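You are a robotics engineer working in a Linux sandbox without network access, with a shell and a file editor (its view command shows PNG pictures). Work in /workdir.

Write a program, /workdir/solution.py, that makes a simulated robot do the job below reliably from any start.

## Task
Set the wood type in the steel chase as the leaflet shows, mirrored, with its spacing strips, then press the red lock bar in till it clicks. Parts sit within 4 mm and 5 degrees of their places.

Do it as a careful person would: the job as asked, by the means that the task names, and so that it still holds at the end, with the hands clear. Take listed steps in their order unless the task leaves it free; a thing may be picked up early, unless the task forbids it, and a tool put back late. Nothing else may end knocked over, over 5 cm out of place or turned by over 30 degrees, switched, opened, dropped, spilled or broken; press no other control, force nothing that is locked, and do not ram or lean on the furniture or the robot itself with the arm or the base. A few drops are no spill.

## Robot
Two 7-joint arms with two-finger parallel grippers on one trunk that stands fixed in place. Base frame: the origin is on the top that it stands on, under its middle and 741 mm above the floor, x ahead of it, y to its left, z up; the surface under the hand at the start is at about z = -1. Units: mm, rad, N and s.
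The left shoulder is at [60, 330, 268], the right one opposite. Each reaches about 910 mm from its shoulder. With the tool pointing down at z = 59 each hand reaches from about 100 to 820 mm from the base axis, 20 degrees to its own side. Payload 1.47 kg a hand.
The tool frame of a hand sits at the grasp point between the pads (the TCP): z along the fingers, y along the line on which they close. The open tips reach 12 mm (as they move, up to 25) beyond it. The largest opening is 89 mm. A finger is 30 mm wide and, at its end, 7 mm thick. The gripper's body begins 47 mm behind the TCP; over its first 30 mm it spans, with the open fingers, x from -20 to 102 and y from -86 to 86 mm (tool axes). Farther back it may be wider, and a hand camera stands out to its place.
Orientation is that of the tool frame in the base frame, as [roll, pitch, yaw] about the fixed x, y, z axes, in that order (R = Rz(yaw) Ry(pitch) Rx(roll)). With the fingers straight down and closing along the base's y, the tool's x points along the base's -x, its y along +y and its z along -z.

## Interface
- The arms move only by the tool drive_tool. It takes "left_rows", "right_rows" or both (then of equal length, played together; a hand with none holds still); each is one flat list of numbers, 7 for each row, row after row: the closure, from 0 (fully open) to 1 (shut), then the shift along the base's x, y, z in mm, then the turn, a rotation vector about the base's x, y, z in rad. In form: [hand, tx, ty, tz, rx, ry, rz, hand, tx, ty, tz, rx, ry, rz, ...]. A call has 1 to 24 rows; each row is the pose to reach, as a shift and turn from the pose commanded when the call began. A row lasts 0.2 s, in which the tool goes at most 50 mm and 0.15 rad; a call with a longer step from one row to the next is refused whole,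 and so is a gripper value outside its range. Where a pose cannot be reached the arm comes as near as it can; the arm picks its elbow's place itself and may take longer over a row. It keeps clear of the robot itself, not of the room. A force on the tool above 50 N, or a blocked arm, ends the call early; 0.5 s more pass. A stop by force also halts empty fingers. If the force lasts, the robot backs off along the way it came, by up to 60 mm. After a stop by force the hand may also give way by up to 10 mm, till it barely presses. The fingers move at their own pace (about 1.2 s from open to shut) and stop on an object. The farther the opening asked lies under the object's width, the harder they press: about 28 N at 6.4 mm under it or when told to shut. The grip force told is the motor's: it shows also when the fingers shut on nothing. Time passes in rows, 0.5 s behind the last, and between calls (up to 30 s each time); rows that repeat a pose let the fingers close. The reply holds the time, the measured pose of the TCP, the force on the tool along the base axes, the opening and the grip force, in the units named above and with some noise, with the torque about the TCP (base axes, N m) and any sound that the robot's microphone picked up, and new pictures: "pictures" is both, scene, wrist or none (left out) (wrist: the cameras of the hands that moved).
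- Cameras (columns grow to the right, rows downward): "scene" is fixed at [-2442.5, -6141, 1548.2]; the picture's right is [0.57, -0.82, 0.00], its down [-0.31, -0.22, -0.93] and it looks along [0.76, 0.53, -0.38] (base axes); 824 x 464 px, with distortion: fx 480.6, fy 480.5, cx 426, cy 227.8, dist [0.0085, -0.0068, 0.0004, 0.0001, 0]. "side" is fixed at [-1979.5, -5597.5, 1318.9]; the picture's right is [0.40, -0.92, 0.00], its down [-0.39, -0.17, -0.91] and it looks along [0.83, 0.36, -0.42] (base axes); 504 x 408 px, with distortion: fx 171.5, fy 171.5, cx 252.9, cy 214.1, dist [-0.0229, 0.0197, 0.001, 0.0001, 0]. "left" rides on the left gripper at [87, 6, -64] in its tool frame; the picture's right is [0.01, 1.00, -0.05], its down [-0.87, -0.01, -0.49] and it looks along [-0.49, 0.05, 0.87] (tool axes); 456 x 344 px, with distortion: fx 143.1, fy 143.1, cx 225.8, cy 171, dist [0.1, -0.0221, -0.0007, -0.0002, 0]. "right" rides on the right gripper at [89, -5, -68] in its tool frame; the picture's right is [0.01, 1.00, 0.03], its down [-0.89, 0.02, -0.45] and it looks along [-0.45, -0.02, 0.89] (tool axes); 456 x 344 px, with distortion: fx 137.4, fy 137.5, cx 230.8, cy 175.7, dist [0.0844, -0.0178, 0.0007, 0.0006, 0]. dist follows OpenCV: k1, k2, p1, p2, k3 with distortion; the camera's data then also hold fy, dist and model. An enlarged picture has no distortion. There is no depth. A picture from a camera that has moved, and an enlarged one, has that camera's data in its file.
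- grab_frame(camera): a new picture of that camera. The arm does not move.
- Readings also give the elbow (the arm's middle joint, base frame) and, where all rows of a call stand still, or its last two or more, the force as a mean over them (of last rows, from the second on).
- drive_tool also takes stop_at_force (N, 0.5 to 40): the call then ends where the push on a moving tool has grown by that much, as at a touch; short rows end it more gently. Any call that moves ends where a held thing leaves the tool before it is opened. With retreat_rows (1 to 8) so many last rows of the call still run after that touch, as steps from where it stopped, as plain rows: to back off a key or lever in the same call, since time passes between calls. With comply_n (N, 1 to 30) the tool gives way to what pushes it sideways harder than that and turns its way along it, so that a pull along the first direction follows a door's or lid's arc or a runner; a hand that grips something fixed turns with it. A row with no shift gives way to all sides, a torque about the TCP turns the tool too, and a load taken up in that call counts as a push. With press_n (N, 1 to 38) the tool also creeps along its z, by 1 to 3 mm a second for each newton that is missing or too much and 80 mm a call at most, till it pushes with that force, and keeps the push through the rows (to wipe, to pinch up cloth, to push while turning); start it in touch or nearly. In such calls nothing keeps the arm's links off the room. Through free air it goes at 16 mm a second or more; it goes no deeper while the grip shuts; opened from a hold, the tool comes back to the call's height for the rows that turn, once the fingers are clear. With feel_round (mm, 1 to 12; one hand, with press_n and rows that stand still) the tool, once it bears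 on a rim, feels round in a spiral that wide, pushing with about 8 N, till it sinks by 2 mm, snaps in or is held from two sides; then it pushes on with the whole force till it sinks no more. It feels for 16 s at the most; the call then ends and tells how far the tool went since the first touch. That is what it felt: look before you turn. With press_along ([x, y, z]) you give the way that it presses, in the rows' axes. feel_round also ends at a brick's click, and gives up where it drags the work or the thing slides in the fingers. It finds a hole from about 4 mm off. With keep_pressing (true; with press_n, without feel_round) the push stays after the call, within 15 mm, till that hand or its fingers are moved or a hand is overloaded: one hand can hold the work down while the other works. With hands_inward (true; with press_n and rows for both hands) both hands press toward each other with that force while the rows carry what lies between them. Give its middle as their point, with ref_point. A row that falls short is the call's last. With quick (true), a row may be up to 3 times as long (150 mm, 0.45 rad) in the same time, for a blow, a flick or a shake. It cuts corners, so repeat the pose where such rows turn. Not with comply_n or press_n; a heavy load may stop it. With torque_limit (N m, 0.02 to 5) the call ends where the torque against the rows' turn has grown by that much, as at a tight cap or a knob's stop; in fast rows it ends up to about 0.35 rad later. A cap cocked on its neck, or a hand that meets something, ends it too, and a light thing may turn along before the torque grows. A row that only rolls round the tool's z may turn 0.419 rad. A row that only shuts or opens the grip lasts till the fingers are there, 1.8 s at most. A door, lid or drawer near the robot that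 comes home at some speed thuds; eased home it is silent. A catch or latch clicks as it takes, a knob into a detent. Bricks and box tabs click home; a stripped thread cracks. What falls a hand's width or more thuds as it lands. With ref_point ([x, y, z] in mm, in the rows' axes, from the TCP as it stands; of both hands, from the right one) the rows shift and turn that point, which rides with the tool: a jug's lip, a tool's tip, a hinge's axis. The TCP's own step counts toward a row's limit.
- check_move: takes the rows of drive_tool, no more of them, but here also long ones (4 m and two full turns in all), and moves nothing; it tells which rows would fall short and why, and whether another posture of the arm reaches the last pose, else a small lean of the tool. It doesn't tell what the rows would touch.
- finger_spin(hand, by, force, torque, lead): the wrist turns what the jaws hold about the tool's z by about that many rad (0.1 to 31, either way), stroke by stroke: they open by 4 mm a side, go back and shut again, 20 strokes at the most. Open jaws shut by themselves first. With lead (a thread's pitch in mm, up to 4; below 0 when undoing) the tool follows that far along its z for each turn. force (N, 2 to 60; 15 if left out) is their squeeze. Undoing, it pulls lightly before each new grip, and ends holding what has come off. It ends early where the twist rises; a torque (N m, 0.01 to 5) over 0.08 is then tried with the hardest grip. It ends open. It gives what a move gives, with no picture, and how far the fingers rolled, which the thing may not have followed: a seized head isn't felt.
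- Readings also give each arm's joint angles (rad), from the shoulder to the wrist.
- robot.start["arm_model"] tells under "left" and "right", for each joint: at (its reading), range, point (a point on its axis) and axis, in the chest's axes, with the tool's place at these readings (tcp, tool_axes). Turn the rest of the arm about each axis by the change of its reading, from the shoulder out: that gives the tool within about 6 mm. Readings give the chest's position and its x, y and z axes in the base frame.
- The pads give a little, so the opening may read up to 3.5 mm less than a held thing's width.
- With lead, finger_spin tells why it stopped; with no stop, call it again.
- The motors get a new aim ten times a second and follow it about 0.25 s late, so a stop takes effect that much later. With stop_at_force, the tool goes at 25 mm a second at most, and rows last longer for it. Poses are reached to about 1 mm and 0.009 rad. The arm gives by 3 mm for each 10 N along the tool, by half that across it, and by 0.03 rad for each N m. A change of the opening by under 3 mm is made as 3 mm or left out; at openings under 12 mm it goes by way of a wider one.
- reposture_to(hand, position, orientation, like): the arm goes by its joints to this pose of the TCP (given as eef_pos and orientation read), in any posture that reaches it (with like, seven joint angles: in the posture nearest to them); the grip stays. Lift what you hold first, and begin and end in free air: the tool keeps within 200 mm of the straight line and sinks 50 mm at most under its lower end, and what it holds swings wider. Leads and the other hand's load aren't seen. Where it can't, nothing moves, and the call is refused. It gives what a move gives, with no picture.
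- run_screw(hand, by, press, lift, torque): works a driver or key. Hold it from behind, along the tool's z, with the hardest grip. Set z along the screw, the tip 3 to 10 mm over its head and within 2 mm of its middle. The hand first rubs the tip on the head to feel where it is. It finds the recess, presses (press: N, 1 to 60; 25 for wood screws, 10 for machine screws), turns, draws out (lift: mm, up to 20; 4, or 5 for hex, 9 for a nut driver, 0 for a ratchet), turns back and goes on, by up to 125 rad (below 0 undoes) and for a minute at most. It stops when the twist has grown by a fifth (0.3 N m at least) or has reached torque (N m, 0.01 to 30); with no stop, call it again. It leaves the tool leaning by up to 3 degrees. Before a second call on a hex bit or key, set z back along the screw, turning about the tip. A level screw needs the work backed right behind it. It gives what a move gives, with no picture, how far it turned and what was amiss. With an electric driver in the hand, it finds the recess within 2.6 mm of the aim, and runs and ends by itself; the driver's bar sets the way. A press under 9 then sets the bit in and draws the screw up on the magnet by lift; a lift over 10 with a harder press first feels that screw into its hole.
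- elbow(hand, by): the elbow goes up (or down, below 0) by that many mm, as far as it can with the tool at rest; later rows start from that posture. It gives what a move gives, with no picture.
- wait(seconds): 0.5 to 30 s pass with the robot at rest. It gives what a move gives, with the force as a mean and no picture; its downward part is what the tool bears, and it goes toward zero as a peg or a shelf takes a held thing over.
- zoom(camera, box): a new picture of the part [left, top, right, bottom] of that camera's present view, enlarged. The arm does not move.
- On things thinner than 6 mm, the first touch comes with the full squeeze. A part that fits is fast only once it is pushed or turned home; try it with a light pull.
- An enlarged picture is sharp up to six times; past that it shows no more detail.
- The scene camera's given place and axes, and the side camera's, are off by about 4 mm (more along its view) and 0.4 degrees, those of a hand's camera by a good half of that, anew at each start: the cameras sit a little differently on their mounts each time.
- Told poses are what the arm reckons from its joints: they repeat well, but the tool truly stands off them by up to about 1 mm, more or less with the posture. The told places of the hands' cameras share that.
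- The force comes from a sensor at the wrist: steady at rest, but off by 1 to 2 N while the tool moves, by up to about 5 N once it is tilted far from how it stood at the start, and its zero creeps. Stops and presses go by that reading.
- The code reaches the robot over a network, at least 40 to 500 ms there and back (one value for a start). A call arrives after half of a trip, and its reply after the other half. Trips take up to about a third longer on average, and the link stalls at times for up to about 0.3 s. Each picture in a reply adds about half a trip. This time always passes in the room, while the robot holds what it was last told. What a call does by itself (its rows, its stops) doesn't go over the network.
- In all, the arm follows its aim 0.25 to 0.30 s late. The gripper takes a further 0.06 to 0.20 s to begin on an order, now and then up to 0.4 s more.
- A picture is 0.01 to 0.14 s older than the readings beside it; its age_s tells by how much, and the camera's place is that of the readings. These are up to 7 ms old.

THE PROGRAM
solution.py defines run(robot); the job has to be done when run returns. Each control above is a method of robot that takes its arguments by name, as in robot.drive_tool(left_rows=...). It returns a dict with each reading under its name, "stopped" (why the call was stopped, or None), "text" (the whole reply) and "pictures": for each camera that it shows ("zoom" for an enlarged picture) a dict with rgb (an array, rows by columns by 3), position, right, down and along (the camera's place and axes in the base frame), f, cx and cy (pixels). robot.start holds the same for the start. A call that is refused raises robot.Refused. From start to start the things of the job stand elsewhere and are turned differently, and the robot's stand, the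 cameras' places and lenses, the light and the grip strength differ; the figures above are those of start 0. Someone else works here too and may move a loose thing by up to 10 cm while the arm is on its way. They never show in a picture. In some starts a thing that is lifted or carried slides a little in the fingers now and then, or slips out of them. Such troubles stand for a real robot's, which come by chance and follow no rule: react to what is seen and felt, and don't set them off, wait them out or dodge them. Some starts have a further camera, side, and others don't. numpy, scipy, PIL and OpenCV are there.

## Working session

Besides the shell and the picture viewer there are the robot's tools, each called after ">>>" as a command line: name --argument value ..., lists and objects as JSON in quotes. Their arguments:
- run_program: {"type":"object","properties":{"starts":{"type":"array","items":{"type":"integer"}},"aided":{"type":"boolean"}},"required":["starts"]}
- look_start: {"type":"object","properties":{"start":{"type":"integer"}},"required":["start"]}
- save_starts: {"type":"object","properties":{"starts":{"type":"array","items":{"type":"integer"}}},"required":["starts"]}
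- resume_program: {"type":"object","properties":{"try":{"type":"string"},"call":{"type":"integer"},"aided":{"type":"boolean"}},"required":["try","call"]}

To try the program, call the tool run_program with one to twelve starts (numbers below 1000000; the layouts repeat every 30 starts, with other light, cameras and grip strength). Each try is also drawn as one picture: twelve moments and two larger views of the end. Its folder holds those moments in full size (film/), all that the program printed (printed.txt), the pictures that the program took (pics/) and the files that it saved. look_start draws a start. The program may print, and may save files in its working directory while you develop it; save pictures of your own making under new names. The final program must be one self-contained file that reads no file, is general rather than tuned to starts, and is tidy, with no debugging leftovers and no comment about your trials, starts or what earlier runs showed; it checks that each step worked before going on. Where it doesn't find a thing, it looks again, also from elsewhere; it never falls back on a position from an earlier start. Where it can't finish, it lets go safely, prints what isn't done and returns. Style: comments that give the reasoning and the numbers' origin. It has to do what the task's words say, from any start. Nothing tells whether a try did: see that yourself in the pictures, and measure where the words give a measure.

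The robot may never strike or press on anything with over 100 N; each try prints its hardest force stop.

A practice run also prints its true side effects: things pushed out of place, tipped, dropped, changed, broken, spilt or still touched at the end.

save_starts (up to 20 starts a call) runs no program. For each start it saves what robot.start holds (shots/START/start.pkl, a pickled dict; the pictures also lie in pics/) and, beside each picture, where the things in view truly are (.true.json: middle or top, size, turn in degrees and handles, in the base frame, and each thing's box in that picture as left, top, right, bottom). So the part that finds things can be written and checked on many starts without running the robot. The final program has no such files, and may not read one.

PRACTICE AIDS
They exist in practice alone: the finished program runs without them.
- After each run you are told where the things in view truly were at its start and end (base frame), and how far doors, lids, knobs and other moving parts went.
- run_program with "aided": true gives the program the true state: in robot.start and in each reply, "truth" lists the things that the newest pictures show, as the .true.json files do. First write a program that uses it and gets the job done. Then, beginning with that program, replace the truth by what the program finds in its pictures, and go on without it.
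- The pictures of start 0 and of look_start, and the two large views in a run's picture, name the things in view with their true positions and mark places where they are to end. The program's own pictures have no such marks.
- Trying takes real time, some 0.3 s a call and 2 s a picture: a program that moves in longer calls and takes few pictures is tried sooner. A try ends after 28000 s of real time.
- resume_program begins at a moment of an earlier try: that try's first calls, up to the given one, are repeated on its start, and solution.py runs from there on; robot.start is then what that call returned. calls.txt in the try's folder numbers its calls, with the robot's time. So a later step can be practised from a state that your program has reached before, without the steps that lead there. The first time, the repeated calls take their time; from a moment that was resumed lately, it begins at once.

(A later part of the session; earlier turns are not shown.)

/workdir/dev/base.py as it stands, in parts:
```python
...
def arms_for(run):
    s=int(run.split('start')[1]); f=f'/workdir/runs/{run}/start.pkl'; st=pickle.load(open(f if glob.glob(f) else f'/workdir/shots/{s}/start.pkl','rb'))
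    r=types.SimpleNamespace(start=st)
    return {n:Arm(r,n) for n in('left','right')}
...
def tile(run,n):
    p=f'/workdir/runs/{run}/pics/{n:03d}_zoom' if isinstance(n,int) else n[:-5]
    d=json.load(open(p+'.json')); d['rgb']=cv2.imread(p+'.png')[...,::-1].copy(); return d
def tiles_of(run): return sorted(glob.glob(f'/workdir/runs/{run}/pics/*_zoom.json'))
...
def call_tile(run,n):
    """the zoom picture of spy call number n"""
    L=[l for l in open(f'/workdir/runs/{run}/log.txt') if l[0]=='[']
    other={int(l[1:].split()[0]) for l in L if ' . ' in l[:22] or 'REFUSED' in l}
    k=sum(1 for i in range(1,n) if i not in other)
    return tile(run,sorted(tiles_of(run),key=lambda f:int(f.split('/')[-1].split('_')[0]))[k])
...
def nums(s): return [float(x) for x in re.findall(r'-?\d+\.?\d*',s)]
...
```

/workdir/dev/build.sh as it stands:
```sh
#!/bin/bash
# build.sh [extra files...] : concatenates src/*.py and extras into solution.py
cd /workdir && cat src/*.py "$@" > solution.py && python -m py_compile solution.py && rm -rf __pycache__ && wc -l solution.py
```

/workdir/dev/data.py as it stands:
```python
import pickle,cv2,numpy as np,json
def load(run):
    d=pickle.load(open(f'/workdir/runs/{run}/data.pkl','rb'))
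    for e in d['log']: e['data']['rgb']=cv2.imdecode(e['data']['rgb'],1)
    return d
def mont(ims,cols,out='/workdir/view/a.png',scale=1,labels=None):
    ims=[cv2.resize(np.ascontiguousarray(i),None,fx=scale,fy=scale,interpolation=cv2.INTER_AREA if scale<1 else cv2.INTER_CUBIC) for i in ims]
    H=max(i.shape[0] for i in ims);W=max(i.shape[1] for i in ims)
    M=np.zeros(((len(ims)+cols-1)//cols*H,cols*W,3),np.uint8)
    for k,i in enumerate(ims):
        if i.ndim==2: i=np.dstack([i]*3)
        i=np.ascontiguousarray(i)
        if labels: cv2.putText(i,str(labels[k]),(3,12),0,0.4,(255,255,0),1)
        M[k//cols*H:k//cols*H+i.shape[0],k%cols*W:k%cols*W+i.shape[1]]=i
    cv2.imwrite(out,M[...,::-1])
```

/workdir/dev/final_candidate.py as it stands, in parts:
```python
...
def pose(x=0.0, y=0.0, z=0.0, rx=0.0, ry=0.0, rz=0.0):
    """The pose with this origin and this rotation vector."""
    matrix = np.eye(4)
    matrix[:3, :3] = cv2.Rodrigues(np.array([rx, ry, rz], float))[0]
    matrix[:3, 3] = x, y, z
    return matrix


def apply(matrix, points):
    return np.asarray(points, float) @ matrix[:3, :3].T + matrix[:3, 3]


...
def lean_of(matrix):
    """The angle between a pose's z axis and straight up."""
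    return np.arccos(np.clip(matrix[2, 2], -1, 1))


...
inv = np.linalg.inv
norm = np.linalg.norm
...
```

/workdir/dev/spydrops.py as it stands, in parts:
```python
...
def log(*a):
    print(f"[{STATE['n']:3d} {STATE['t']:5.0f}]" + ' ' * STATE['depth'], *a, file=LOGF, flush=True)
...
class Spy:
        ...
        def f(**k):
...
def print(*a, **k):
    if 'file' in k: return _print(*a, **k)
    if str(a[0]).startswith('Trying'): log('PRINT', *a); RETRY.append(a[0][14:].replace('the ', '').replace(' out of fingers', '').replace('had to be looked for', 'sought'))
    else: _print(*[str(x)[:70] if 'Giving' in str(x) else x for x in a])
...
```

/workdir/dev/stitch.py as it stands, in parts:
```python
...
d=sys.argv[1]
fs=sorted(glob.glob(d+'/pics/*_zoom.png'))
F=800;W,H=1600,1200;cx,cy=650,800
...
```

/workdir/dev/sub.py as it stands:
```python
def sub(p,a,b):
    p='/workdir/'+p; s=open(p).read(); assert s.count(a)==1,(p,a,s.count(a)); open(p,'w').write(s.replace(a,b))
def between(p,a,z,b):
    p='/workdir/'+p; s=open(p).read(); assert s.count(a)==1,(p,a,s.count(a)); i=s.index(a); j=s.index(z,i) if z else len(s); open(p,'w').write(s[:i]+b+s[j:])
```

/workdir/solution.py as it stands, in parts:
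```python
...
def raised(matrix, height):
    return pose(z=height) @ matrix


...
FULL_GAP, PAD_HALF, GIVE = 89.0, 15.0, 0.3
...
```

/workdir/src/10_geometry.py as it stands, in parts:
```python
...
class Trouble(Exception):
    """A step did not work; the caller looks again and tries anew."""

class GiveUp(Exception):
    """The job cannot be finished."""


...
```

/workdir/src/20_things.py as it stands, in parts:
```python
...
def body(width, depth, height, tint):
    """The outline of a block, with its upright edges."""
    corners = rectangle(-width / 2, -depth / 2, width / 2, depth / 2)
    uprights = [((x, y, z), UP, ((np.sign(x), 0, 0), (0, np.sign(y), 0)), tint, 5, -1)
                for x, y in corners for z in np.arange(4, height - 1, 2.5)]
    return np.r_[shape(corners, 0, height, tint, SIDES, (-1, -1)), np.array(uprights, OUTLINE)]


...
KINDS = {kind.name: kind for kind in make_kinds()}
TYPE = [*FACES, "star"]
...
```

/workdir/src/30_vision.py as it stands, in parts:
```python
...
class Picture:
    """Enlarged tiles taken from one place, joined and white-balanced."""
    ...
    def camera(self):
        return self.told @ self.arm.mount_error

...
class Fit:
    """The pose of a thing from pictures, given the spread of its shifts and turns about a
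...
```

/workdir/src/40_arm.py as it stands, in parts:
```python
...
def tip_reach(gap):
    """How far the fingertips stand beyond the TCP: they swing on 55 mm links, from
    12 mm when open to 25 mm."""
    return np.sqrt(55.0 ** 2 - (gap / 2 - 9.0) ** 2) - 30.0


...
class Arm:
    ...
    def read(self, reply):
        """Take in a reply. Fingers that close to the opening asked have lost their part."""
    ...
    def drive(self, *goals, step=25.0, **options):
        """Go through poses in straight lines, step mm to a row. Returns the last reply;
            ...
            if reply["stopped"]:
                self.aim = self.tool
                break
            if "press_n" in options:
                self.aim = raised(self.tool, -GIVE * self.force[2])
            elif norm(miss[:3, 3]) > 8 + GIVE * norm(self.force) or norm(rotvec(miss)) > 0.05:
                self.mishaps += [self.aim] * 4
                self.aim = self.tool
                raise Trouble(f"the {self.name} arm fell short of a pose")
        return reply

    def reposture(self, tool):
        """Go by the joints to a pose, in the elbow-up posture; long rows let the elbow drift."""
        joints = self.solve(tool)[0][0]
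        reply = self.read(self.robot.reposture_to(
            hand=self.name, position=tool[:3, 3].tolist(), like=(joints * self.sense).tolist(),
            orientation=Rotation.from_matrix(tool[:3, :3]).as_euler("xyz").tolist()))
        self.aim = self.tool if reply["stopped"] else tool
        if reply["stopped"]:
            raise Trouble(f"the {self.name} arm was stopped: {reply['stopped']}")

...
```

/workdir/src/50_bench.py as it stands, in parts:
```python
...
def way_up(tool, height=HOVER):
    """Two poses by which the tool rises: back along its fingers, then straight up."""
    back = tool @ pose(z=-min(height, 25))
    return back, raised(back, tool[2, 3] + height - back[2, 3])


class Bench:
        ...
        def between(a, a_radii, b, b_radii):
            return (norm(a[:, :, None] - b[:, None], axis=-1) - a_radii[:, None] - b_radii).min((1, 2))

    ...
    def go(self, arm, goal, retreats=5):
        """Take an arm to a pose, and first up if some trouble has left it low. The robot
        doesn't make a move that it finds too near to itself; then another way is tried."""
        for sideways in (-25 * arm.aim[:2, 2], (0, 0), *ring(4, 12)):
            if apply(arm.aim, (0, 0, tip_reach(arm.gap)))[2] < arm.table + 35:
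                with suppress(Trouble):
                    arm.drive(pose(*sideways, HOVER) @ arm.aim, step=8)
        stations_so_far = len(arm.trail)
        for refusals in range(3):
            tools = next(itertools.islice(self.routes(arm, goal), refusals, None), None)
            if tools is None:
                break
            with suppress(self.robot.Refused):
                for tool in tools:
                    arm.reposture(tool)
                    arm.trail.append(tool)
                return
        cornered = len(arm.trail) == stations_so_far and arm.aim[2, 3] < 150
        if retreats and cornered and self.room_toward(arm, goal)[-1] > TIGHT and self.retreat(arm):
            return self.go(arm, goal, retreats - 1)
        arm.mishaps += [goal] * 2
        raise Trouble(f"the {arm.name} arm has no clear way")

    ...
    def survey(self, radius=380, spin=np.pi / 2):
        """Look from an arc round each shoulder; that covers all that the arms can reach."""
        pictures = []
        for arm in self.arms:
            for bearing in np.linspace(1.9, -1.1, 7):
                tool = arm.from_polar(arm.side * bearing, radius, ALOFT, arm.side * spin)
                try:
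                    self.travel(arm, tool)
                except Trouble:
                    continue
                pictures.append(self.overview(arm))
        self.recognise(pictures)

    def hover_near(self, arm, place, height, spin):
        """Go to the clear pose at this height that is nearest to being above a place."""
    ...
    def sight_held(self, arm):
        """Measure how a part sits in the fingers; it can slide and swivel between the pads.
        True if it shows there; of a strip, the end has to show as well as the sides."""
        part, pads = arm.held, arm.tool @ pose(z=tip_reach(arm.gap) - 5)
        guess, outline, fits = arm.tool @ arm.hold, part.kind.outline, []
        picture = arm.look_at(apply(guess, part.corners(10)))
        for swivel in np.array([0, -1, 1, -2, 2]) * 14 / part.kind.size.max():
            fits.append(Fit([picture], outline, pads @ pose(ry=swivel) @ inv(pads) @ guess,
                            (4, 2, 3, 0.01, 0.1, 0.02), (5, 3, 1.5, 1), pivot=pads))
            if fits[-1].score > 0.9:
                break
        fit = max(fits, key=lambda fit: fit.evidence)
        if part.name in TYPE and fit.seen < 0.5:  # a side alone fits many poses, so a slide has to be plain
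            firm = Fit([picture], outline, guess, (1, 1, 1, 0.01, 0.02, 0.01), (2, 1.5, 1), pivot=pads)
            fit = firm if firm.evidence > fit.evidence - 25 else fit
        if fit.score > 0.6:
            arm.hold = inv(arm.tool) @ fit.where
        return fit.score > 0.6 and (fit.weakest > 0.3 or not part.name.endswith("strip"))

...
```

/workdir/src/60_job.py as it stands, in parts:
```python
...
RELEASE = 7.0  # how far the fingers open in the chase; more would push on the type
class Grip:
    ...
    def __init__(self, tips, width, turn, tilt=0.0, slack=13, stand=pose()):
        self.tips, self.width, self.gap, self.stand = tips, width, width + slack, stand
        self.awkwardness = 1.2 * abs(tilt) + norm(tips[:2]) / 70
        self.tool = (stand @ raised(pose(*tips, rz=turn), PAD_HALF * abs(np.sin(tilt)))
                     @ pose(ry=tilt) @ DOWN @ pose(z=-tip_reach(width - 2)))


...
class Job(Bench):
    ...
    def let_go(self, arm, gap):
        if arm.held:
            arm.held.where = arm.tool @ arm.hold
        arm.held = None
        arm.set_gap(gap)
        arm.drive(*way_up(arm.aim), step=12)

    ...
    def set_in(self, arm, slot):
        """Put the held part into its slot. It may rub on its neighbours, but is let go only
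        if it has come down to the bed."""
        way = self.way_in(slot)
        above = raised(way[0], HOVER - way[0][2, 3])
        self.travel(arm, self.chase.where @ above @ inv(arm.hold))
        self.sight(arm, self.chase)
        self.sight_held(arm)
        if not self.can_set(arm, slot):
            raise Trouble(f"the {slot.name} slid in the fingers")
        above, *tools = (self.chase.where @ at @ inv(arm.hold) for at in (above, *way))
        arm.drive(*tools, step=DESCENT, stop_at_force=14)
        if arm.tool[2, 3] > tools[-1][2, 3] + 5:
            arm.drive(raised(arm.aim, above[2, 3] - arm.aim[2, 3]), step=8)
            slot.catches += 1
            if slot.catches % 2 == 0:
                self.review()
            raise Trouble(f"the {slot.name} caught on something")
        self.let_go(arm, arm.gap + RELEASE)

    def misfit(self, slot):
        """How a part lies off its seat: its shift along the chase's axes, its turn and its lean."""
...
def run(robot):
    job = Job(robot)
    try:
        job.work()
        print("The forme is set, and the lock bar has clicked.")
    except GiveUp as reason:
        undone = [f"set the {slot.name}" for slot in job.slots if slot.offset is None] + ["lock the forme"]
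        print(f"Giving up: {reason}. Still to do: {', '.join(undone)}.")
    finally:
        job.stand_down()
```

```bash
cd /workdir/dev; cat > held_data.py <<'E'
from base import *
import multiprocessing as mp
def one(run):
    out=[]; part=None; seq=None
    L=open(f'/workdir/runs/{run}/log.txt').read().split('\n')
    for l in L:
        if not l.startswith('['): continue
        n=int(l[1:].split()[0]); body=l[l.index(']')+1:].strip()
        if body.startswith('sight ') and body[8:body.index('[')].strip() in TYPE:
            v=nums(body[body.index('['):]); part=(body[8:body.index('[')].strip(),pose(*v[:3],*np.array(v[3:6])/1000)); seq=None
        if body.startswith('held ') and 'err' in body and part and body.split()[1]==part[0]:
            v=nums(body[body.index('tips'):])
            if seq is None: seq=dict(run=run,name=part[0],where=part[1],steps=[]); out.append(seq)
            seq['steps'].append(dict(n=n,tips=v[:3],axis=v[3:5],yaw=v[5],score=v[6],weak=v[7],seen=v[8],err=v[9:12],tilt=v[13]))
    return out
runs=[f.split('/')[-2] for f in sorted(glob.glob('/workdir/runs/0[1-3]*/log.txt')) if glob.glob(f[:-7]+'pics/*_zoom.png') and 'axis' in open(f).read()]
D=[]
for r in runs:
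    try: D+=one(r)
    except Exception as e: print(r,e)
print(len(runs),len(D))
pickle.dump(D,open('/tmp/held.pkl','wb'))
S=[(d,a,b) for d in D for a,b in zip(d['steps'],d['steps'][1:])]
print(len(S),'pairs; tilted',sum(norm(a['axis'])>300 for d,a,b in S))
for d,a,b in S:
    ch=norm(np.subtract(a['axis'],b['axis']))
    if ch>50: print(d['run'],b['n'],d['name'],np.round(a['axis']),'change',round(ch*.0573,1),'true tilt',a['tilt'],b['tilt'],'score',a['score'],b['score'],'weak',b['weak'],'seen',a['seen'],b['seen'],'err',b['err'])
E
python held_data.py | tail -70 | cut -c1-170
```

```text
92 1339
1182 pairs; tilted 259
018_start2 387 E [137.   1.] change 7.6 true tilt 0.0 8.0 score 0.89 1.0 weak 1.0 seen 0.79 0.8 err [-0.03, 0.27, -0.11]
018_start2 415 E [133.   1.] change 6.7 true tilt 0.0 8.0 score 0.83 0.98 weak 0.97 seen 0.79 0.89 err [0.05, -0.35, 0.26]
018_start2 444 W [-458.   -1.] change 5.2 true tilt 0.0 1.0 score 0.92 0.94 weak 0.77 seen 0.42 0.3 err [-0.39, 0.59, 2.25]
018_start7 148 Y [294.  -2.] change 3.9 true tilt 0.0 4.0 score 0.97 0.95 weak 0.92 seen 0.73 0.78 err [-0.64, 0.7, 0.07]
018_start8 206 R [628.   1.] change 3.3 true tilt 0.0 5.0 score 0.97 0.94 weak 0.85 seen 0.2 0.22 err [-0.98, -0.22, -1.56]
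019_start1 316 E [613.  -0.] change 4.0 true tilt 0.0 5.0 score 0.93 1.0 weak 1.0 seen 0.22 0.25 err [-1.01, -0.18, -0.25]
019_start1 349 E [13.  1.] change 7.1 true tilt 0.0 1.0 score 1.0 0.85 weak 0.77 seen 0.78 0.88 err [0.22, 0.04, 0.22]
019_start14 350 star [-558.   -1.] change 7.1 true tilt 3.0 5.0 score 0.82 0.93 weak 0.85 seen 0.29 0.29 err [-0.42, -0.51, 1.09]
019_start14 368 star [-521.    1.] change 20.4 true tilt 2.0 21.0 score 0.93 0.89 weak 0.83 seen 0.29 0.94 err [-1.53, -0.47, 0.5]
019_start14 384 star [-504.    0.] change 3.1 true tilt 0.0 2.0 score 0.96 0.9 weak 0.9 seen 0.38 0.29 err [4.29, -1.12, 3.29]
019_start14 400 star [-558.   -0.] change 22.1 true tilt 2.0 23.0 score 0.9 0.91 weak 0.85 seen 0.29 0.94 err [-1.06, -0.3, 0.37]
019_start14 481 E [493.   1.] change 10.4 true tilt 0.0 5.0 score 0.73 1.0 weak 1.0 seen 0.69 0.25 err [0.14, -0.79, -1.25]
019_start20 252 R [-576.   -2.] change 5.8 true tilt 0.0 6.0 score 0.66 0.95 weak 0.77 seen 0.94 0.94 err [-0.73, -0.58, 0.38]
019_start20 351 C [-542.    3.] change 6.2 true tilt 0.0 2.0 score 0.92 0.94 weak 0.92 seen 0.86 0.26 err [0.02, 0.06, -1.76]
019_start21 255 R [567.   0.] change 5.2 true tilt 0.0 6.0 score 0.96 0.84 weak 0.0 seen 0.48 0.94 err [-0.44, 0.03, 0.27]
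019_start21 273 U [564.  -0.] change 3.3 true tilt 0.0 6.0 score 0.94 0.95 weak 0.85 seen 0.5 0.28 err [-0.35, 0.16, -0.41]
019_start21 471 E [432.  -1.] change 2.9 true tilt 0.0 3.0 score 0.95 0.78 weak 0.54 seen 0.43 0.87 err [0.15, -0.11, 0.9]
019_start22 158 Y [   1. -433.] change 5.3 true tilt 0.0 0.0 score 0.97 0.91 weak 0.67 seen 0.45 0.45 err [0.41, -0.53, 2.48]
019_start22 373 U [475.   1.] change 5.2 true tilt 0.0 0.0 score 0.79 0.92 weak 0.77 seen 0.88 0.52 err [-0.16, -0.53, -0.72]
019_start22 401 C [-731.   -0.] change 4.2 true tilt 0.0 1.0 score 1.0 1.0 weak 1.0 seen 0.3 0.3 err [-0.67, 0.57, 0.57]
019_start22 536 K [529.   5.] change 4.7 true tilt 0.0 3.0 score 0.97 0.73 weak 0.6 seen 0.25 0.87 err [-0.66, -0.75, 1.12]
019_start22 549 K [472.   2.] change 3.6 true tilt 0.0 1.0 score 0.79 0.83 weak 0.31 seen 0.94 0.47 err [-0.46, -0.37, 1.33]
019_start5 245 C [559.  -0.] change 4.6 true tilt 0.0 6.0 score 0.91 0.79 weak 0.62 seen 0.42 0.86 err [-0.03, 0.57, 0.27]
020_start10 470 E [ -0. 293.] change 3.7 true tilt 0.0 0.0 score 0.78 0.64 weak 0.0 seen 0.64 0.83 err [-0.65, -0.54, 1.46]
020_start9 324 U [-136.    1.] change 8.7 true tilt 0.0 1.0 score 1.0 0.64 weak 0.08 seen 0.89 0.74 err [0.99, -2.58, 4.33]
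020_start9 383 C [   1. -277.] change 6.7 true tilt 0.0 1.0 score 0.9 0.65 weak 0.25 seen 0.81 0.79 err [-0.25, -0.77, 0.22]
021_start18 648 E [-138.    2.] change 4.6 true tilt 0.0 1.0 score 0.92 0.71 weak 0.46 seen 0.87 0.86 err [-0.58, -0.52, -0.77]
021_start19 707 E [567.   1.] change 5.9 true tilt 0.0 6.0 score 0.78 0.84 weak 0.0 seen 0.86 0.93 err [0.07, -0.2, 1.45]
021_start34 705 E [247.   1.] change 7.5 true tilt 0.0 3.0 score 0.76 0.79 weak 0.31 seen 0.82 0.88 err [0.94, -1.48, 1.55]
021_start34 741 W [16. -1.] change 3.7 true tilt 0.0 4.0 score 0.92 0.95 weak 0.92 seen 0.93 0.93 err [0.7, -0.19, -0.37]
025_start15 555 E [-781.    3.] change 5.5 true tilt 90.0 8.0 score 0.77 0.74 weak 0.59 seen 0.83 0.88 err [0.21, 0.38, -0.71]
025_start22 357 R [  1. 434.] change 2.9 true tilt 0.0 4.0 score 0.93 0.92 weak 0.58 seen 0.88 0.48 err [-1.05, 0.41, 0.57]
025_start22 635 star [409.  -1.] change 4.6 true tilt 0.0 6.0 score 0.83 0.9 weak 0.77 seen 0.57 0.86 err [0.13, -2.11, -0.34]
025_start22 640 star [489.   4.] change 3.9 true tilt 6.0 6.0 score 0.9 0.85 weak 0.77 seen 0.86 0.54 err [1.21, -2.75, -0.61]
025_start22 855 E [-783.    0.] change 14.7 true tilt 90.0 0.0 score 0.35 0.81 weak 0.74 seen 0.82 0.82 err [0.38, -0.13, 1.07]
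025_start25 554 E [  1. 168.] change 7.2 true tilt 0.0 8.0 score 0.69 0.9 weak 0.18 seen 0.68 0.91 err [-0.18, 0.02, 0.09]
025_start27 507 K [-9. -2.] change 3.9 true tilt 0.0 0.0 score 0.98 0.78 weak 0.74 seen 0.92 0.75 err [0.37, 0.69, 0.85]
025_start28 594 E [867.  -4.] change 4.8 true tilt 90.0 9.0 score 0.69 0.75 weak 0.63 seen 0.78 0.82 err [1.76, -0.21, 1.07]
025_start28 610 E [125.   1.] change 6.1 true tilt 0.0 7.0 score 0.87 0.99 weak 0.99 seen 0.8 0.79 err [0.45, -0.39, 0.86]
025_start28 674 E [865.  -3.] change 4.4 true tilt 90.0 8.0 score 0.68 0.73 weak 0.57 seen 0.8 0.88 err [1.76, -0.35, 0.43]
025_start28 690 E [122.  -0.] change 5.9 true tilt 0.0 6.0 score 0.88 0.96 weak 0.69 seen 0.89 0.89 err [1.52, 0.3, -0.16]
027_start22 366 R [ -0. 420.] change 6.2 true tilt 0.0 4.0 score 0.91 0.83 weak 0.67 seen 0.48 0.52 err [-1.17, -1.36, 4.45]
027_start31 250 R [  4. 287.] change 6.9 true tilt 0.0 0.0 score 0.91 0.72 weak 0.66 seen 0.85 0.66 err [-0.96, -2.22, 3.21]
027_start35 452 E [-711.   -5.] change 4.4 true tilt 90.0 3.0 score 0.73 0.75 weak 0.59 seen 0.82 0.91 err [0.84, -0.95, 0.39]
027_start35 466 E [118.   1.] change 5.7 true tilt 0.0 6.0 score 0.87 0.95 weak 0.85 seen 0.88 0.89 err [0.39, -0.51, 0.06]
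030_start36 498 E [17.  3.] change 7.0 true tilt 0.0 1.0 score 0.98 0.88 weak 0.77 seen 0.89 0.88 err [-0.14, -0.38, 0.17]
030_start42 480 star [-468.    2.] change 4.2 true tilt 0.0 1.0 score 0.73 0.89 weak 0.46 seen 0.93 0.53 err [0.44, -0.09, 0.17]
031_start43 284 star [  0. 244.] change 3.1 true tilt 0.0 3.0 score 0.61 0.92 weak 0.89 seen 0.88 0.82 err [1.71, -1.33, -0.26]
031_start49 372 R [-541.   -0.] change 6.3 true tilt 0.0 2.0 score 1.0 0.7 weak 0.15 seen 0.23 0.89 err [0.87, 0.16, 2.66]
033_start63 487 E [448.  -1.] change 3.0 true tilt 0.0 2.0 score 1.0 0.64 weak 0.08 seen 0.36 0.87 err [0.96, 0.15, 1.83]
033_start63 510 W [409.   2.] change 5.5 true tilt 0.0 5.0 score 0.73 0.75 weak 0.46 seen 0.94 0.83 err [-0.81, -0.6, 0.5]
033_start64 220 R [-6.  1.] change 4.1 true tilt 0.0 1.0 score 0.99 0.89 weak 0.62 seen 0.9 0.92 err [-1.1, -0.63, 1.64]
033_start64 223 R [-77.   4.] change 3.8 true tilt 1.0 4.0 score 0.89 0.96 weak 0.69 seen 0.92 0.93 err [-0.23, 0.36, 0.53]
036_start110 269 R [-474.   -2.] change 4.8 true tilt 0.0 0.0 score 0.93 0.75 weak 0.31 seen 0.59 0.68 err [-1.04, -0.85, -0.8]
036_start111 521 W [318.  -0.] change 9.2 true tilt 0.0 10.0 score 0.73 0.91 weak 0.69 seen 0.94 0.92 err [-0.02, -0.24, 0.75]
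036_start172 450 K [544.  -2.] change 6.4 true tilt 0.0 1.0 score 0.93 0.7 weak 0.46 seen 0.91 0.89 err [0.78, -0.31, 1.67]
036_start172 825 W [754.  -1.] change 11.6 true tilt 3.0 20.0 score 0.95 0.82 weak 0.46 seen 0.22 0.22 err [0.78, -0.35, -0.82]
036_start3590 260 Y [-479.    0.] change 9.2 true tilt 0.0 0.0 score 0.95 0.83 weak 0.77 seen 0.48 0.53 err [1.79, 1.16, -0.6]
036_start3590 308 Y [-481.   -1.] change 20.9 true tilt 0.0 0.0 score 0.92 0.67 weak 0.22 seen 0.59 0.91 err [1.38, 0.17, 3.19]
036_start3590 311 Y [-117.   -0.] change 20.8 true tilt 0.0 22.0 score 0.67 0.96 weak 0.85 seen 0.91 0.94 err [0.96, 0.24, 0.97]
036_start3590 326 Y [-477.    0.] change 3.2 true tilt 0.0 0.0 score 0.94 0.74 weak 0.08 seen 0.6 0.6 err [0.57, -0.18, 1.13]
```

```bash
cd /workdir/dev; cat > held_replay.py <<'E'
from base import *
import multiprocessing as mp
D=pickle.load(open('/tmp/held.pkl','rb'))
def hold_from(step,like):
    T=inv(like).copy(); z=np.r_[np.array(step['axis'])/1000,0]; z[2]=np.sign(T[2,2])*np.sqrt(max(1-z@z,0))
    R=Rotation.align_vectors([z],[T[:3,2]])[0].as_matrix()@T[:3,:3]
    best=min(np.linspace(-.05,.05,101),key=lambda a:abs((R@pose(rz=a)[:3,:3])[1,0]-step['yaw']/1000)+abs(a)*.2)
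    T[:3,:3]=R@pose(rz=best)[:3,:3]; return T
def one(run):
    out=[]
    A=arms_for(run); gaps={}; arm=None
    L=[l for l in open(f'/workdir/runs/{run}/log.txt') if l[0]=='[']
    other={int(l[1:].split()[0]) for l in L if ' . ' in l[:22] or 'REFUSED' in l}
    T=sorted(tiles_of(run),key=lambda f:int(f.split('/')[-1].split('_')[0]))
    for l in L:
        body=l[l.index(']')+1:]; b=body.split()
        if b[0]=='CAL': v=nums(body); A[b[1]].mount_error=pose(*v[1:4],*np.array(v[4:7])/1000)
        if b[0]=='.': arm=A['left' if b[2]=='l' else 'right']; g=float(b[b.index('gap')+1])
        if b[0]=='held': gaps[int(l[1:].split()[0])]=(arm,g)
    for d in [d for d in D if d['run']==run]:
        hold=None; kind=KINDS[d['name']]
        for i,s in enumerate(d['steps']):
            arm,arm.gap=gaps[s['n']]; pic=Picture([tile(run,T[sum(1 for k in range(1,s['n']) if k not in other)])],arm)
            tool=pic.told@inv(arm.mount)
            if hold is None: hold=inv(tool)@d['where']
            pads=tool@pose(z=tip_reach(arm.gap)-5); guess=tool@hold
            H=hold_from(s,hold); H[:3,3]=s['tips']-H[:3,2]*tip_reach(arm.gap); logged=tool@inv(H)
            centre=apply(logged,[0,0,11.5])-s['err']
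            if norm(centre-apply(guess,[0,0,11.5]))>25: break
            fits=[]
            for sw in np.array([0,-1,1,-2,2])*14/kind.size.max():
                fits.append(Fit([pic],kind.outline,pads@pose(ry=sw)@inv(pads)@guess,(4,2,3,.01,.1,.02),(5,3,1.5,1),pivot=pads))
                if fits[-1].score>.9: break
            firm=Fit([pic],kind.outline,guess,(1,1,1,.01,.02,.01),(2,1.5,1),pivot=pads)
            slide=Fit([pic],kind.outline,guess,(4,2,3,.01,.02,.01),(5,3,1.5,1),pivot=pads)
            narrow=Fit([pic],kind.outline,guess,(4,2,3,.01,.1,.02),(2,1.5,1),pivot=pads)
            view=apply(inv(guess),pic.camera[:3,3])-[0,0,23]
            out.append(dict(run=run,n=s['n'],name=d['name'],i=i,fits=[vars(f) for f in fits],firm=vars(firm),slide=vars(slide),narrow=vars(narrow),guess=guess,centre=centre,tilt=s['tilt'],gap=arm.gap,elev=view[2]/norm(view),logged=logged,tool=tool))
            hold=inv(H)
    return out
def safe(r):
    try: return one(r)
    except Exception as e: print(r,repr(e)); return []
R=sum(mp.Pool(2).map(safe,sorted({d['run'] for d in D}),1),[])
pickle.dump(R,open('/tmp/replay.pkl','wb')); print(len(R))
E
time OMP_NUM_THREADS=1 python held_replay.py 2>&1 | tail
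```

```text
2223
real	0m38.261s
user	1m6.884s
sys	0m3.199s
```

```bash
cd /workdir/dev; cat > held_eval.py <<'E'
from base import *
R=pickle.load(open('/tmp/replay.pkl','rb'))
def errs(r,w):
    c=apply(w,[0,0,11.5])-r['centre']; t=np.degrees(lean_of(w))
    return norm(c[:2]),abs(c[2]),abs(t-r['tilt'])
def free(r): return max(r['fits'],key=lambda f:f['evidence'])
def now(r):
    f=free(r)
    return r['firm'] if f['seen']<.5 and r['firm']['evidence']>f['evidence']-25 else f
def margin(m,cond=lambda r:True):
    def g(r):
        f=free(r)
        return r['firm'] if cond(r) and r['firm']['evidence']>f['evidence']-m else now(r)
    return g
def score(m,cond=lambda r:True):
    def g(r):
        f=free(r)
        return r['firm'] if cond(r) and r['firm']['score']>f['score']-m else now(r)
    return g
rules=dict(free=free,now=now,firm=lambda r:r['firm'],slide=lambda r:r['slide'],narrow=lambda r:r['narrow'])
for m in (0,5,10,15,25,40): rules[f'ev{m}']=margin(m)
for m in (0,.03,.06,.1,.2): rules[f'sc{m}']=score(m)
def best(keys,bonus):
    return lambda r:max([(f['evidence'],i,f) for i,f in enumerate(r['fits'])]+[(r[k]['evidence']+b,9+j,r[k]) for j,(k,b) in enumerate(zip(keys,bonus))])[2]
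def bests(keys,bonus):
    return lambda r:max([(free(r)['score'],0,free(r))]+[(r[k]['score']+b,9+j,r[k]) for j,(k,b) in enumerate(zip(keys,bonus))])[2]
for b in (5,10,15,25): rules[f'all{b}']=best(['firm','narrow'],[b,0])
for b in (.03,.06,.1): rules[f'onlysc{b}']=bests(['firm'],[b])
if __name__=='__main__':
  for name,sel in (('set upright',lambda r:abs(r['gap']-42)<1.2 and lean_of(r['guess'])<.4 and r['elev']>.42),('low view',lambda r:lean_of(r['guess'])<.4 and r['elev']<=.42),('other',lambda r:lean_of(r['guess'])>=.4 or (abs(r['gap']-42)>=1.2 and r['elev']>.42))):
    S=[r for r in R if sel(r)]; print(name,len(S))
    for k,g in rules.items():
        F=[g(r) for r in S]; E=np.array([errs(r,f['where'] if f['score']>.6 else r['guess']) for r,f in zip(S,F)])
        print(f'  {k:10}',E.mean(0),'bad xy>2',(E[:,0]>2).sum(),'z>2',(E[:,1]>2).sum(),'tilt>3',(E[:,2]>3).sum(),'tilt>6',(E[:,2]>6).sum(),'unseen',sum(f['score']<=.6 for f in F))
E
python held_eval.py
```

```text
set upright 1454
  free       [0.91 0.5  0.7 ] bad xy>2 24 z>2 9 tilt>3 15 tilt>6 10 unseen 2
  now        [0.91 0.5  0.7 ] bad xy>2 24 z>2 9 tilt>3 15 tilt>6 10 unseen 2
  firm       [0.87 0.5  0.61] bad xy>2 15 z>2 14 tilt>3 8 tilt>6 5 unseen 10
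  slide      [0.9  0.5  0.61] bad xy>2 19 z>2 8 tilt>3 6 tilt>6 4 unseen 7
  narrow     [0.9  0.51 0.67] bad xy>2 22 z>2 13 tilt>3 9 tilt>6 4 unseen 7
  ev0        [0.9  0.5  0.65] bad xy>2 22 z>2 8 tilt>3 5 tilt>6 4 unseen 2
  ev5        [0.87 0.49 0.59] bad xy>2 16 z>2 9 tilt>3 4 tilt>6 3 unseen 2
  ev10       [0.87 0.49 0.59] bad xy>2 16 z>2 10 tilt>3 4 tilt>6 3 unseen 2
  ev15       [0.87 0.49 0.59] bad xy>2 15 z>2 10 tilt>3 3 tilt>6 2 unseen 2
  ev25       [0.86 0.49 0.57] bad xy>2 14 z>2 9 tilt>3 2 tilt>6 0 unseen 3
  ev40       [0.87 0.49 0.59] bad xy>2 15 z>2 9 tilt>3 6 tilt>6 3 unseen 6
  sc0        [0.9  0.5  0.65] bad xy>2 21 z>2 8 tilt>3 4 tilt>6 3 unseen 2
  sc0.03     [0.87 0.49 0.59] bad xy>2 15 z>2 9 tilt>3 3 tilt>6 2 unseen 2
  sc0.06     [0.87 0.49 0.59] bad xy>2 15 z>2 10 tilt>3 3 tilt>6 2 unseen 2
  sc0.1      [0.86 0.49 0.57] bad xy>2 14 z>2 9 tilt>3 2 tilt>6 0 unseen 3
  sc0.2      [0.87 0.49 0.58] bad xy>2 15 z>2 9 tilt>3 6 tilt>6 3 unseen 6
  all5       [0.87 0.49 0.59] bad xy>2 16 z>2 9 tilt>3 4 tilt>6 3 unseen 2
  all10      [0.87 0.49 0.59] bad xy>2 16 z>2 10 tilt>3 3 tilt>6 3 unseen 2
  all15      [0.87 0.49 0.59] bad xy>2 15 z>2 10 tilt>3 3 tilt>6 2 unseen 2
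  all25      [0.86 0.49 0.57] bad xy>2 14 z>2 9 tilt>3 2 tilt>6 0 unseen 3
  onlysc0.03 [0.87 0.49 0.59] bad xy>2 15 z>2 9 tilt>3 3 tilt>6 2 unseen 2
  onlysc0.06 [0.87 0.49 0.59] bad xy>2 15 z>2 10 tilt>3 3 tilt>6 2 unseen 2
  onlysc0.1  [0.86 0.49 0.57] bad xy>2 14 z>2 9 tilt>3 2 tilt>6 0 unseen 3
low view 360
  free       [0.92 0.73 2.84] bad xy>2 17 z>2 22 tilt>3 73 tilt>6 30 unseen 0
  now        [0.87 0.63 2.18] bad xy>2 13 z>2 13 tilt>3 35 tilt>6 13 unseen 0
  firm       [0.86 0.6  2.04] bad xy>2 11 z>2 8 tilt>3 18 tilt>6 6 unseen 6
  slide      [1.21 0.75 2.1 ] bad xy>2 38 z>2 21 tilt>3 27 tilt>6 6 unseen 11
  narrow     [0.91 0.63 2.19] bad xy>2 18 z>2 6 tilt>3 33 tilt>6 6 unseen 4
  ev0        [0.86 0.58 2.01] bad xy>2 11 z>2 10 tilt>3 25 tilt>6 8 unseen 0
  ev5        [0.86 0.58 2.  ] bad xy>2 11 z>2 9 tilt>3 25 tilt>6 8 unseen 0
  ev10       [0.86 0.58 2.  ] bad xy>2 11 z>2 9 tilt>3 24 tilt>6 8 unseen 0
  ev15       [0.86 0.57 1.95] bad xy>2 11 z>2 8 tilt>3 22 tilt>6 6 unseen 0
  ev25       [0.85 0.56 1.87] bad xy>2 10 z>2 7 tilt>3 16 tilt>6 5 unseen 1
  ev40       [0.83 0.56 1.88] bad xy>2 8 z>2 5 tilt>3 13 tilt>6 4 unseen 4
  sc0        [0.84 0.56 1.89] bad xy>2 11 z>2 5 tilt>3 14 tilt>6 5 unseen 0
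  sc0.03     [0.84 0.56 1.9 ] bad xy>2 11 z>2 4 tilt>3 15 tilt>6 5 unseen 0
  sc0.06     [0.83 0.57 1.87] bad xy>2 10 z>2 4 tilt>3 13 tilt>6 4 unseen 0
  sc0.1      [0.83 0.57 1.85] bad xy>2 10 z>2 4 tilt>3 12 tilt>6 3 unseen 1
  sc0.2      [0.83 0.57 1.91] bad xy>2 10 z>2 5 tilt>3 15 tilt>6 4 unseen 1
  all5       [0.87 0.63 2.26] bad xy>2 11 z>2 11 tilt>3 40 tilt>6 15 unseen 0
  all10      [0.85 0.58 1.99] bad xy>2 10 z>2 6 tilt>3 26 tilt>6 6 unseen 0
  all15      [0.84 0.57 1.97] bad xy>2 10 z>2 6 tilt>3 25 tilt>6 6 unseen 0
  all25      [0.84 0.56 1.86] bad xy>2 9 z>2 7 tilt>3 15 tilt>6 4 unseen 1
  onlysc0.03 [0.85 0.62 2.21] bad xy>2 12 z>2 7 tilt>3 32 tilt>6 14 unseen 0
  onlysc0.06 [0.84 0.62 2.16] bad xy>2 11 z>2 7 tilt>3 29 tilt>6 12 unseen 0
  onlysc0.1  [0.83 0.59 1.99] bad xy>2 10 z>2 5 tilt>3 22 tilt>6 6 unseen 1
other 409
  free       [1.06 0.58 1.08] bad xy>2 27 z>2 10 tilt>3 14 tilt>6 12 unseen 10
  now        [1.   0.49 0.53] bad xy>2 19 z>2 3 tilt>3 4 tilt>6 2 unseen 13
  firm       [0.98 0.5  0.41] bad xy>2 18 z>2 3 tilt>3 3 tilt>6 1 unseen 15
  slide      [1.08 0.55 0.4 ] bad xy>2 25 z>2 5 tilt>3 2 tilt>6 0 unseen 14
  narrow     [1.05 0.53 0.62] bad xy>2 25 z>2 5 tilt>3 4 tilt>6 0 unseen 14
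  ev0        [0.99 0.49 0.45] bad xy>2 18 z>2 3 tilt>3 1 tilt>6 0 unseen 13
  ev5        [0.97 0.49 0.4 ] bad xy>2 17 z>2 2 tilt>3 1 tilt>6 0 unseen 13
  ev10       [0.97 0.49 0.39] bad xy>2 17 z>2 2 tilt>3 1 tilt>6 0 unseen 13
  ev15       [0.97 0.48 0.38] bad xy>2 16 z>2 2 tilt>3 1 tilt>6 0 unseen 13
  ev25       [0.97 0.49 0.39] bad xy>2 16 z>2 2 tilt>3 2 tilt>6 0 unseen 13
  ev40       [0.97 0.49 0.39] bad xy>2 16 z>2 2 tilt>3 2 tilt>6 0 unseen 13
  sc0        [0.99 0.49 0.44] bad xy>2 18 z>2 3 tilt>3 1 tilt>6 0 unseen 13
  sc0.03     [0.97 0.48 0.39] bad xy>2 17 z>2 2 tilt>3 1 tilt>6 0 unseen 13
  sc0.06     [0.97 0.49 0.39] bad xy>2 17 z>2 2 tilt>3 1 tilt>6 0 unseen 13
  sc0.1      [0.97 0.49 0.39] bad xy>2 16 z>2 2 tilt>3 2 tilt>6 0 unseen 13
  sc0.2      [0.97 0.49 0.39] bad xy>2 16 z>2 2 tilt>3 2 tilt>6 0 unseen 13
  all5       [0.98 0.51 0.65] bad xy>2 19 z>2 5 tilt>3 6 tilt>6 5 unseen 10
  all10      [0.98 0.51 0.55] bad xy>2 18 z>2 4 tilt>3 5 tilt>6 4 unseen 11
  all15      [0.97 0.49 0.43] bad xy>2 16 z>2 3 tilt>3 3 tilt>6 2 unseen 12
  all25      [0.97 0.49 0.39] bad xy>2 16 z>2 2 tilt>3 2 tilt>6 0 unseen 13
  onlysc0.03 [0.98 0.51 0.69] bad xy>2 20 z>2 4 tilt>3 7 tilt>6 6 unseen 10
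  onlysc0.06 [0.97 0.5  0.62] bad xy>2 19 z>2 3 tilt>3 6 tilt>6 5 unseen 10
  onlysc0.1  [0.97 0.5  0.54] bad xy>2 18 z>2 2 tilt>3 6 tilt>6 4 unseen 10
```

```bash
cd /workdir/dev; cat > /tmp/e.py <<'E'
from sub import *
sub('src/10_geometry.py','''class GiveUp(Exception):''','''class Blocked(Trouble):
    """An arm could not make a move."""


class GiveUp(Exception):''')
sub('src/40_arm.py','raise Trouble(f"the {self.name} arm fell short','raise Blocked(f"the {self.name} arm fell short')
sub('src/40_arm.py','raise Trouble(f"the {self.name} arm was stopped','raise Blocked(f"the {self.name} arm was stopped')
sub('src/50_bench.py','raise Trouble(f"the {arm.name} arm has no clear way")','raise Blocked(f"the {arm.name} arm has no clear way")')
sub('src/50_bench.py','''                with suppress(Trouble):
                    arm.drive(pose(*sideways''','''                with suppress(Blocked):
                    arm.drive(pose(*sideways''')
sub('src/50_bench.py','''                except Trouble:
                    continue''','''                except Blocked:
                    continue''')
sub('src/50_bench.py','''            with suppress(Trouble):
                self.hover_near(arm, place''','''            with suppress(Blocked):
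                self.hover_near(arm, place''')
sub('src/60_job.py','''        with suppress(Trouble):
            arm.drive(*way_up(tool), step=8)''','''        with suppress(Blocked):
            arm.drive(*way_up(tool), step=8)''')
between('src/50_bench.py','''        if part.name in TYPE and fit.seen < 0.5:''','''        if fit.score > 0.6:
            arm.hold''','''        if part.name in TYPE:  # a side alone, or with a glaring face, fits many poses, so a slide has to be plain
            firm = Fit([picture], outline, guess, (1, 1, 1, 0.01, 0.02, 0.01), (2, 1.5, 1), pivot=pads)
            if firm.score > fit.score - 0.1 or firm.evidence > fit.evidence - 25:
                fit = firm
''')
sub('src/60_job.py','''        self.awkwardness = 1.2 * abs(tilt) + norm(tips[:2]) / 70
''','''        # Tilted forward, the camera hangs under the hand and has a poor view.
        self.awkwardness = max(-1.2 * tilt, 1.4 * tilt) + norm(tips[:2]) / 70
''')
sub('src/60_job.py','''        self.let_go(arm, arm.gap + RELEASE)

    def misfit''','''        # Between the lock bar's handle and the type, a finger has just 3 mm to spare.
        self.let_go(arm, arm.gap + (4.5 if slot.name == "lock bar" else RELEASE))

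    def misfit''')
sub('src/60_job.py','''    except GiveUp as reason:
''','''    except Exception as reason:  # whatever it is, the hands have to let go and the rest has to be told
''')
E
PYTHONPATH=.:$PYTHONPATH python /tmp/e.py; python - <<'E'
from held_eval import *
g=lambda r: r['firm'] if r['firm']['score']>free(r)['score']-.1 or r['firm']['evidence']>free(r)['evidence']-25 else free(r)
for k,g in (('now',now),('new',g),('sc',rules['sc0.1'])):
    F=[g(r) for r in R]; E=np.array([errs(r,f['where'] if f['score']>.6 else r['guess']) for r,f in zip(R,F)])
    print(k,E.mean(0),'bad xy>2',(E[:,0]>2).sum(),'z>2',(E[:,1]>2).sum(),'tilt>3',(E[:,2]>3).sum(),'tilt>6',(E[:,2]>6).sum(),'unseen',sum(f['score']<=.6 for f in F))
    if k=='new':
        for r,f,e in zip(R,F,E):
            if e[2]>5 or e[1]>3 or e[0]>3: print(r['run'],r['n'],r['name'],r['i'],e,'true tilt',r['tilt'],'free',np.array(errs(r,free(r)['where'])),round(free(r)['score'],2),round(r['firm']['score'],2),round(f['seen'],2))
E
```

```text
now [0.92 0.52 0.91] bad xy>2 56 z>2 25 tilt>3 54 tilt>6 25 unseen 15
new [0.88 0.5  0.74] bad xy>2 40 z>2 15 tilt>3 16 tilt>6 3 unseen 17
019_start14 350 star 2 [4.37 2.17 4.87] true tilt 5.0 free [0.24 1.6  3.16] 0.95 0.72 0.29
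019_start14 497 E 2 [2.28 0.98 7.72] true tilt 8.0 free [2.67 0.86 6.92] 1.0 1.0 0.25
019_start21 255 R 1 [1.14 0.5  5.69] true tilt 6.0 free [0.97 0.67 0.29] 0.84 0.9 0.25
019_start21 273 U 1 [0.75 0.85 5.07] true tilt 6.0 free [0.68 0.01 2.23] 0.95 0.92 0.28
021_start16 478 C 1 [1.44 3.51 0.13] true tilt 2.0 free [1.44 3.75 0.21] 1.0 1.0 0.75
025_start22 640 star 2 [3.06 0.51 2.74] true tilt 6.0 free [3.09 0.68 1.12] 0.88 0.82 0.54
025_start24 436 star 1 [3.16 2.04 2.2 ] true tilt 0.0 free [3.16 2.04 2.2 ] 0.91 0.76 0.49
025_start28 443 C 1 [1.23 4.42 1.94] true tilt 2.0 free [1.69 4.66 2.25] 1.0 0.99 0.74
027_start22 366 R 1 [1.9  4.3  2.31] true tilt 4.0 free [1.9  4.3  2.31] 0.81 0.65 0.52
030_start30 268 R 0 [3.2  0.36 0.61] true tilt 90.0 free [3.15 0.83 0.86] 1.0 1.0 0.22
030_start30 273 R 1 [  1.     1.45 178.61] true tilt 180.0 free [  0.92   1.42 178.57] 1.0 1.0 0.22
030_start30 335 R 0 [3.49 0.56 0.49] true tilt 90.0 free [3.48 1.24 0.9 ] 0.97 1.0 0.24
030_start30 345 R 1 [  1.54   0.72 179.72] true tilt 180.0 free [  1.07   0.64 179.89] 0.97 0.97 0.24
030_start40 353 C 0 [4.34 0.88 0.69] true tilt 90.0 free [6.16 0.92 0.76] 0.63 0.63 0.77
030_start40 357 C 1 [1.24 5.08 0.12] true tilt 1.0 free [0.75 5.33 8.54] 0.62 0.6 0.81
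sc [0.88 0.5  0.74] bad xy>2 40 z>2 15 tilt>3 16 tilt>6 3 unseen 17
```

```bash
cd /workdir/dev; cat > /tmp/e.py <<'E'
from sub import *
sub('src/60_job.py','''            arm.drive(raised(arm.aim, above[2, 3] - arm.aim[2, 3]), step=8)
''','''            eased = pose(*GIVE / 2 * arm.force) @ arm.aim  # or it would lift its neighbour by friction
            arm.drive(eased, raised(eased, above[2, 3] - eased[2, 3]), step=8)
''')
E
PYTHONPATH=.:$PYTHONPATH python /tmp/e.py; cd ..; dev/build.sh dev/spy.py; python -m py_compile solution.py; awk 'length>120' src/*.py
```

```text
2009 solution.py
```

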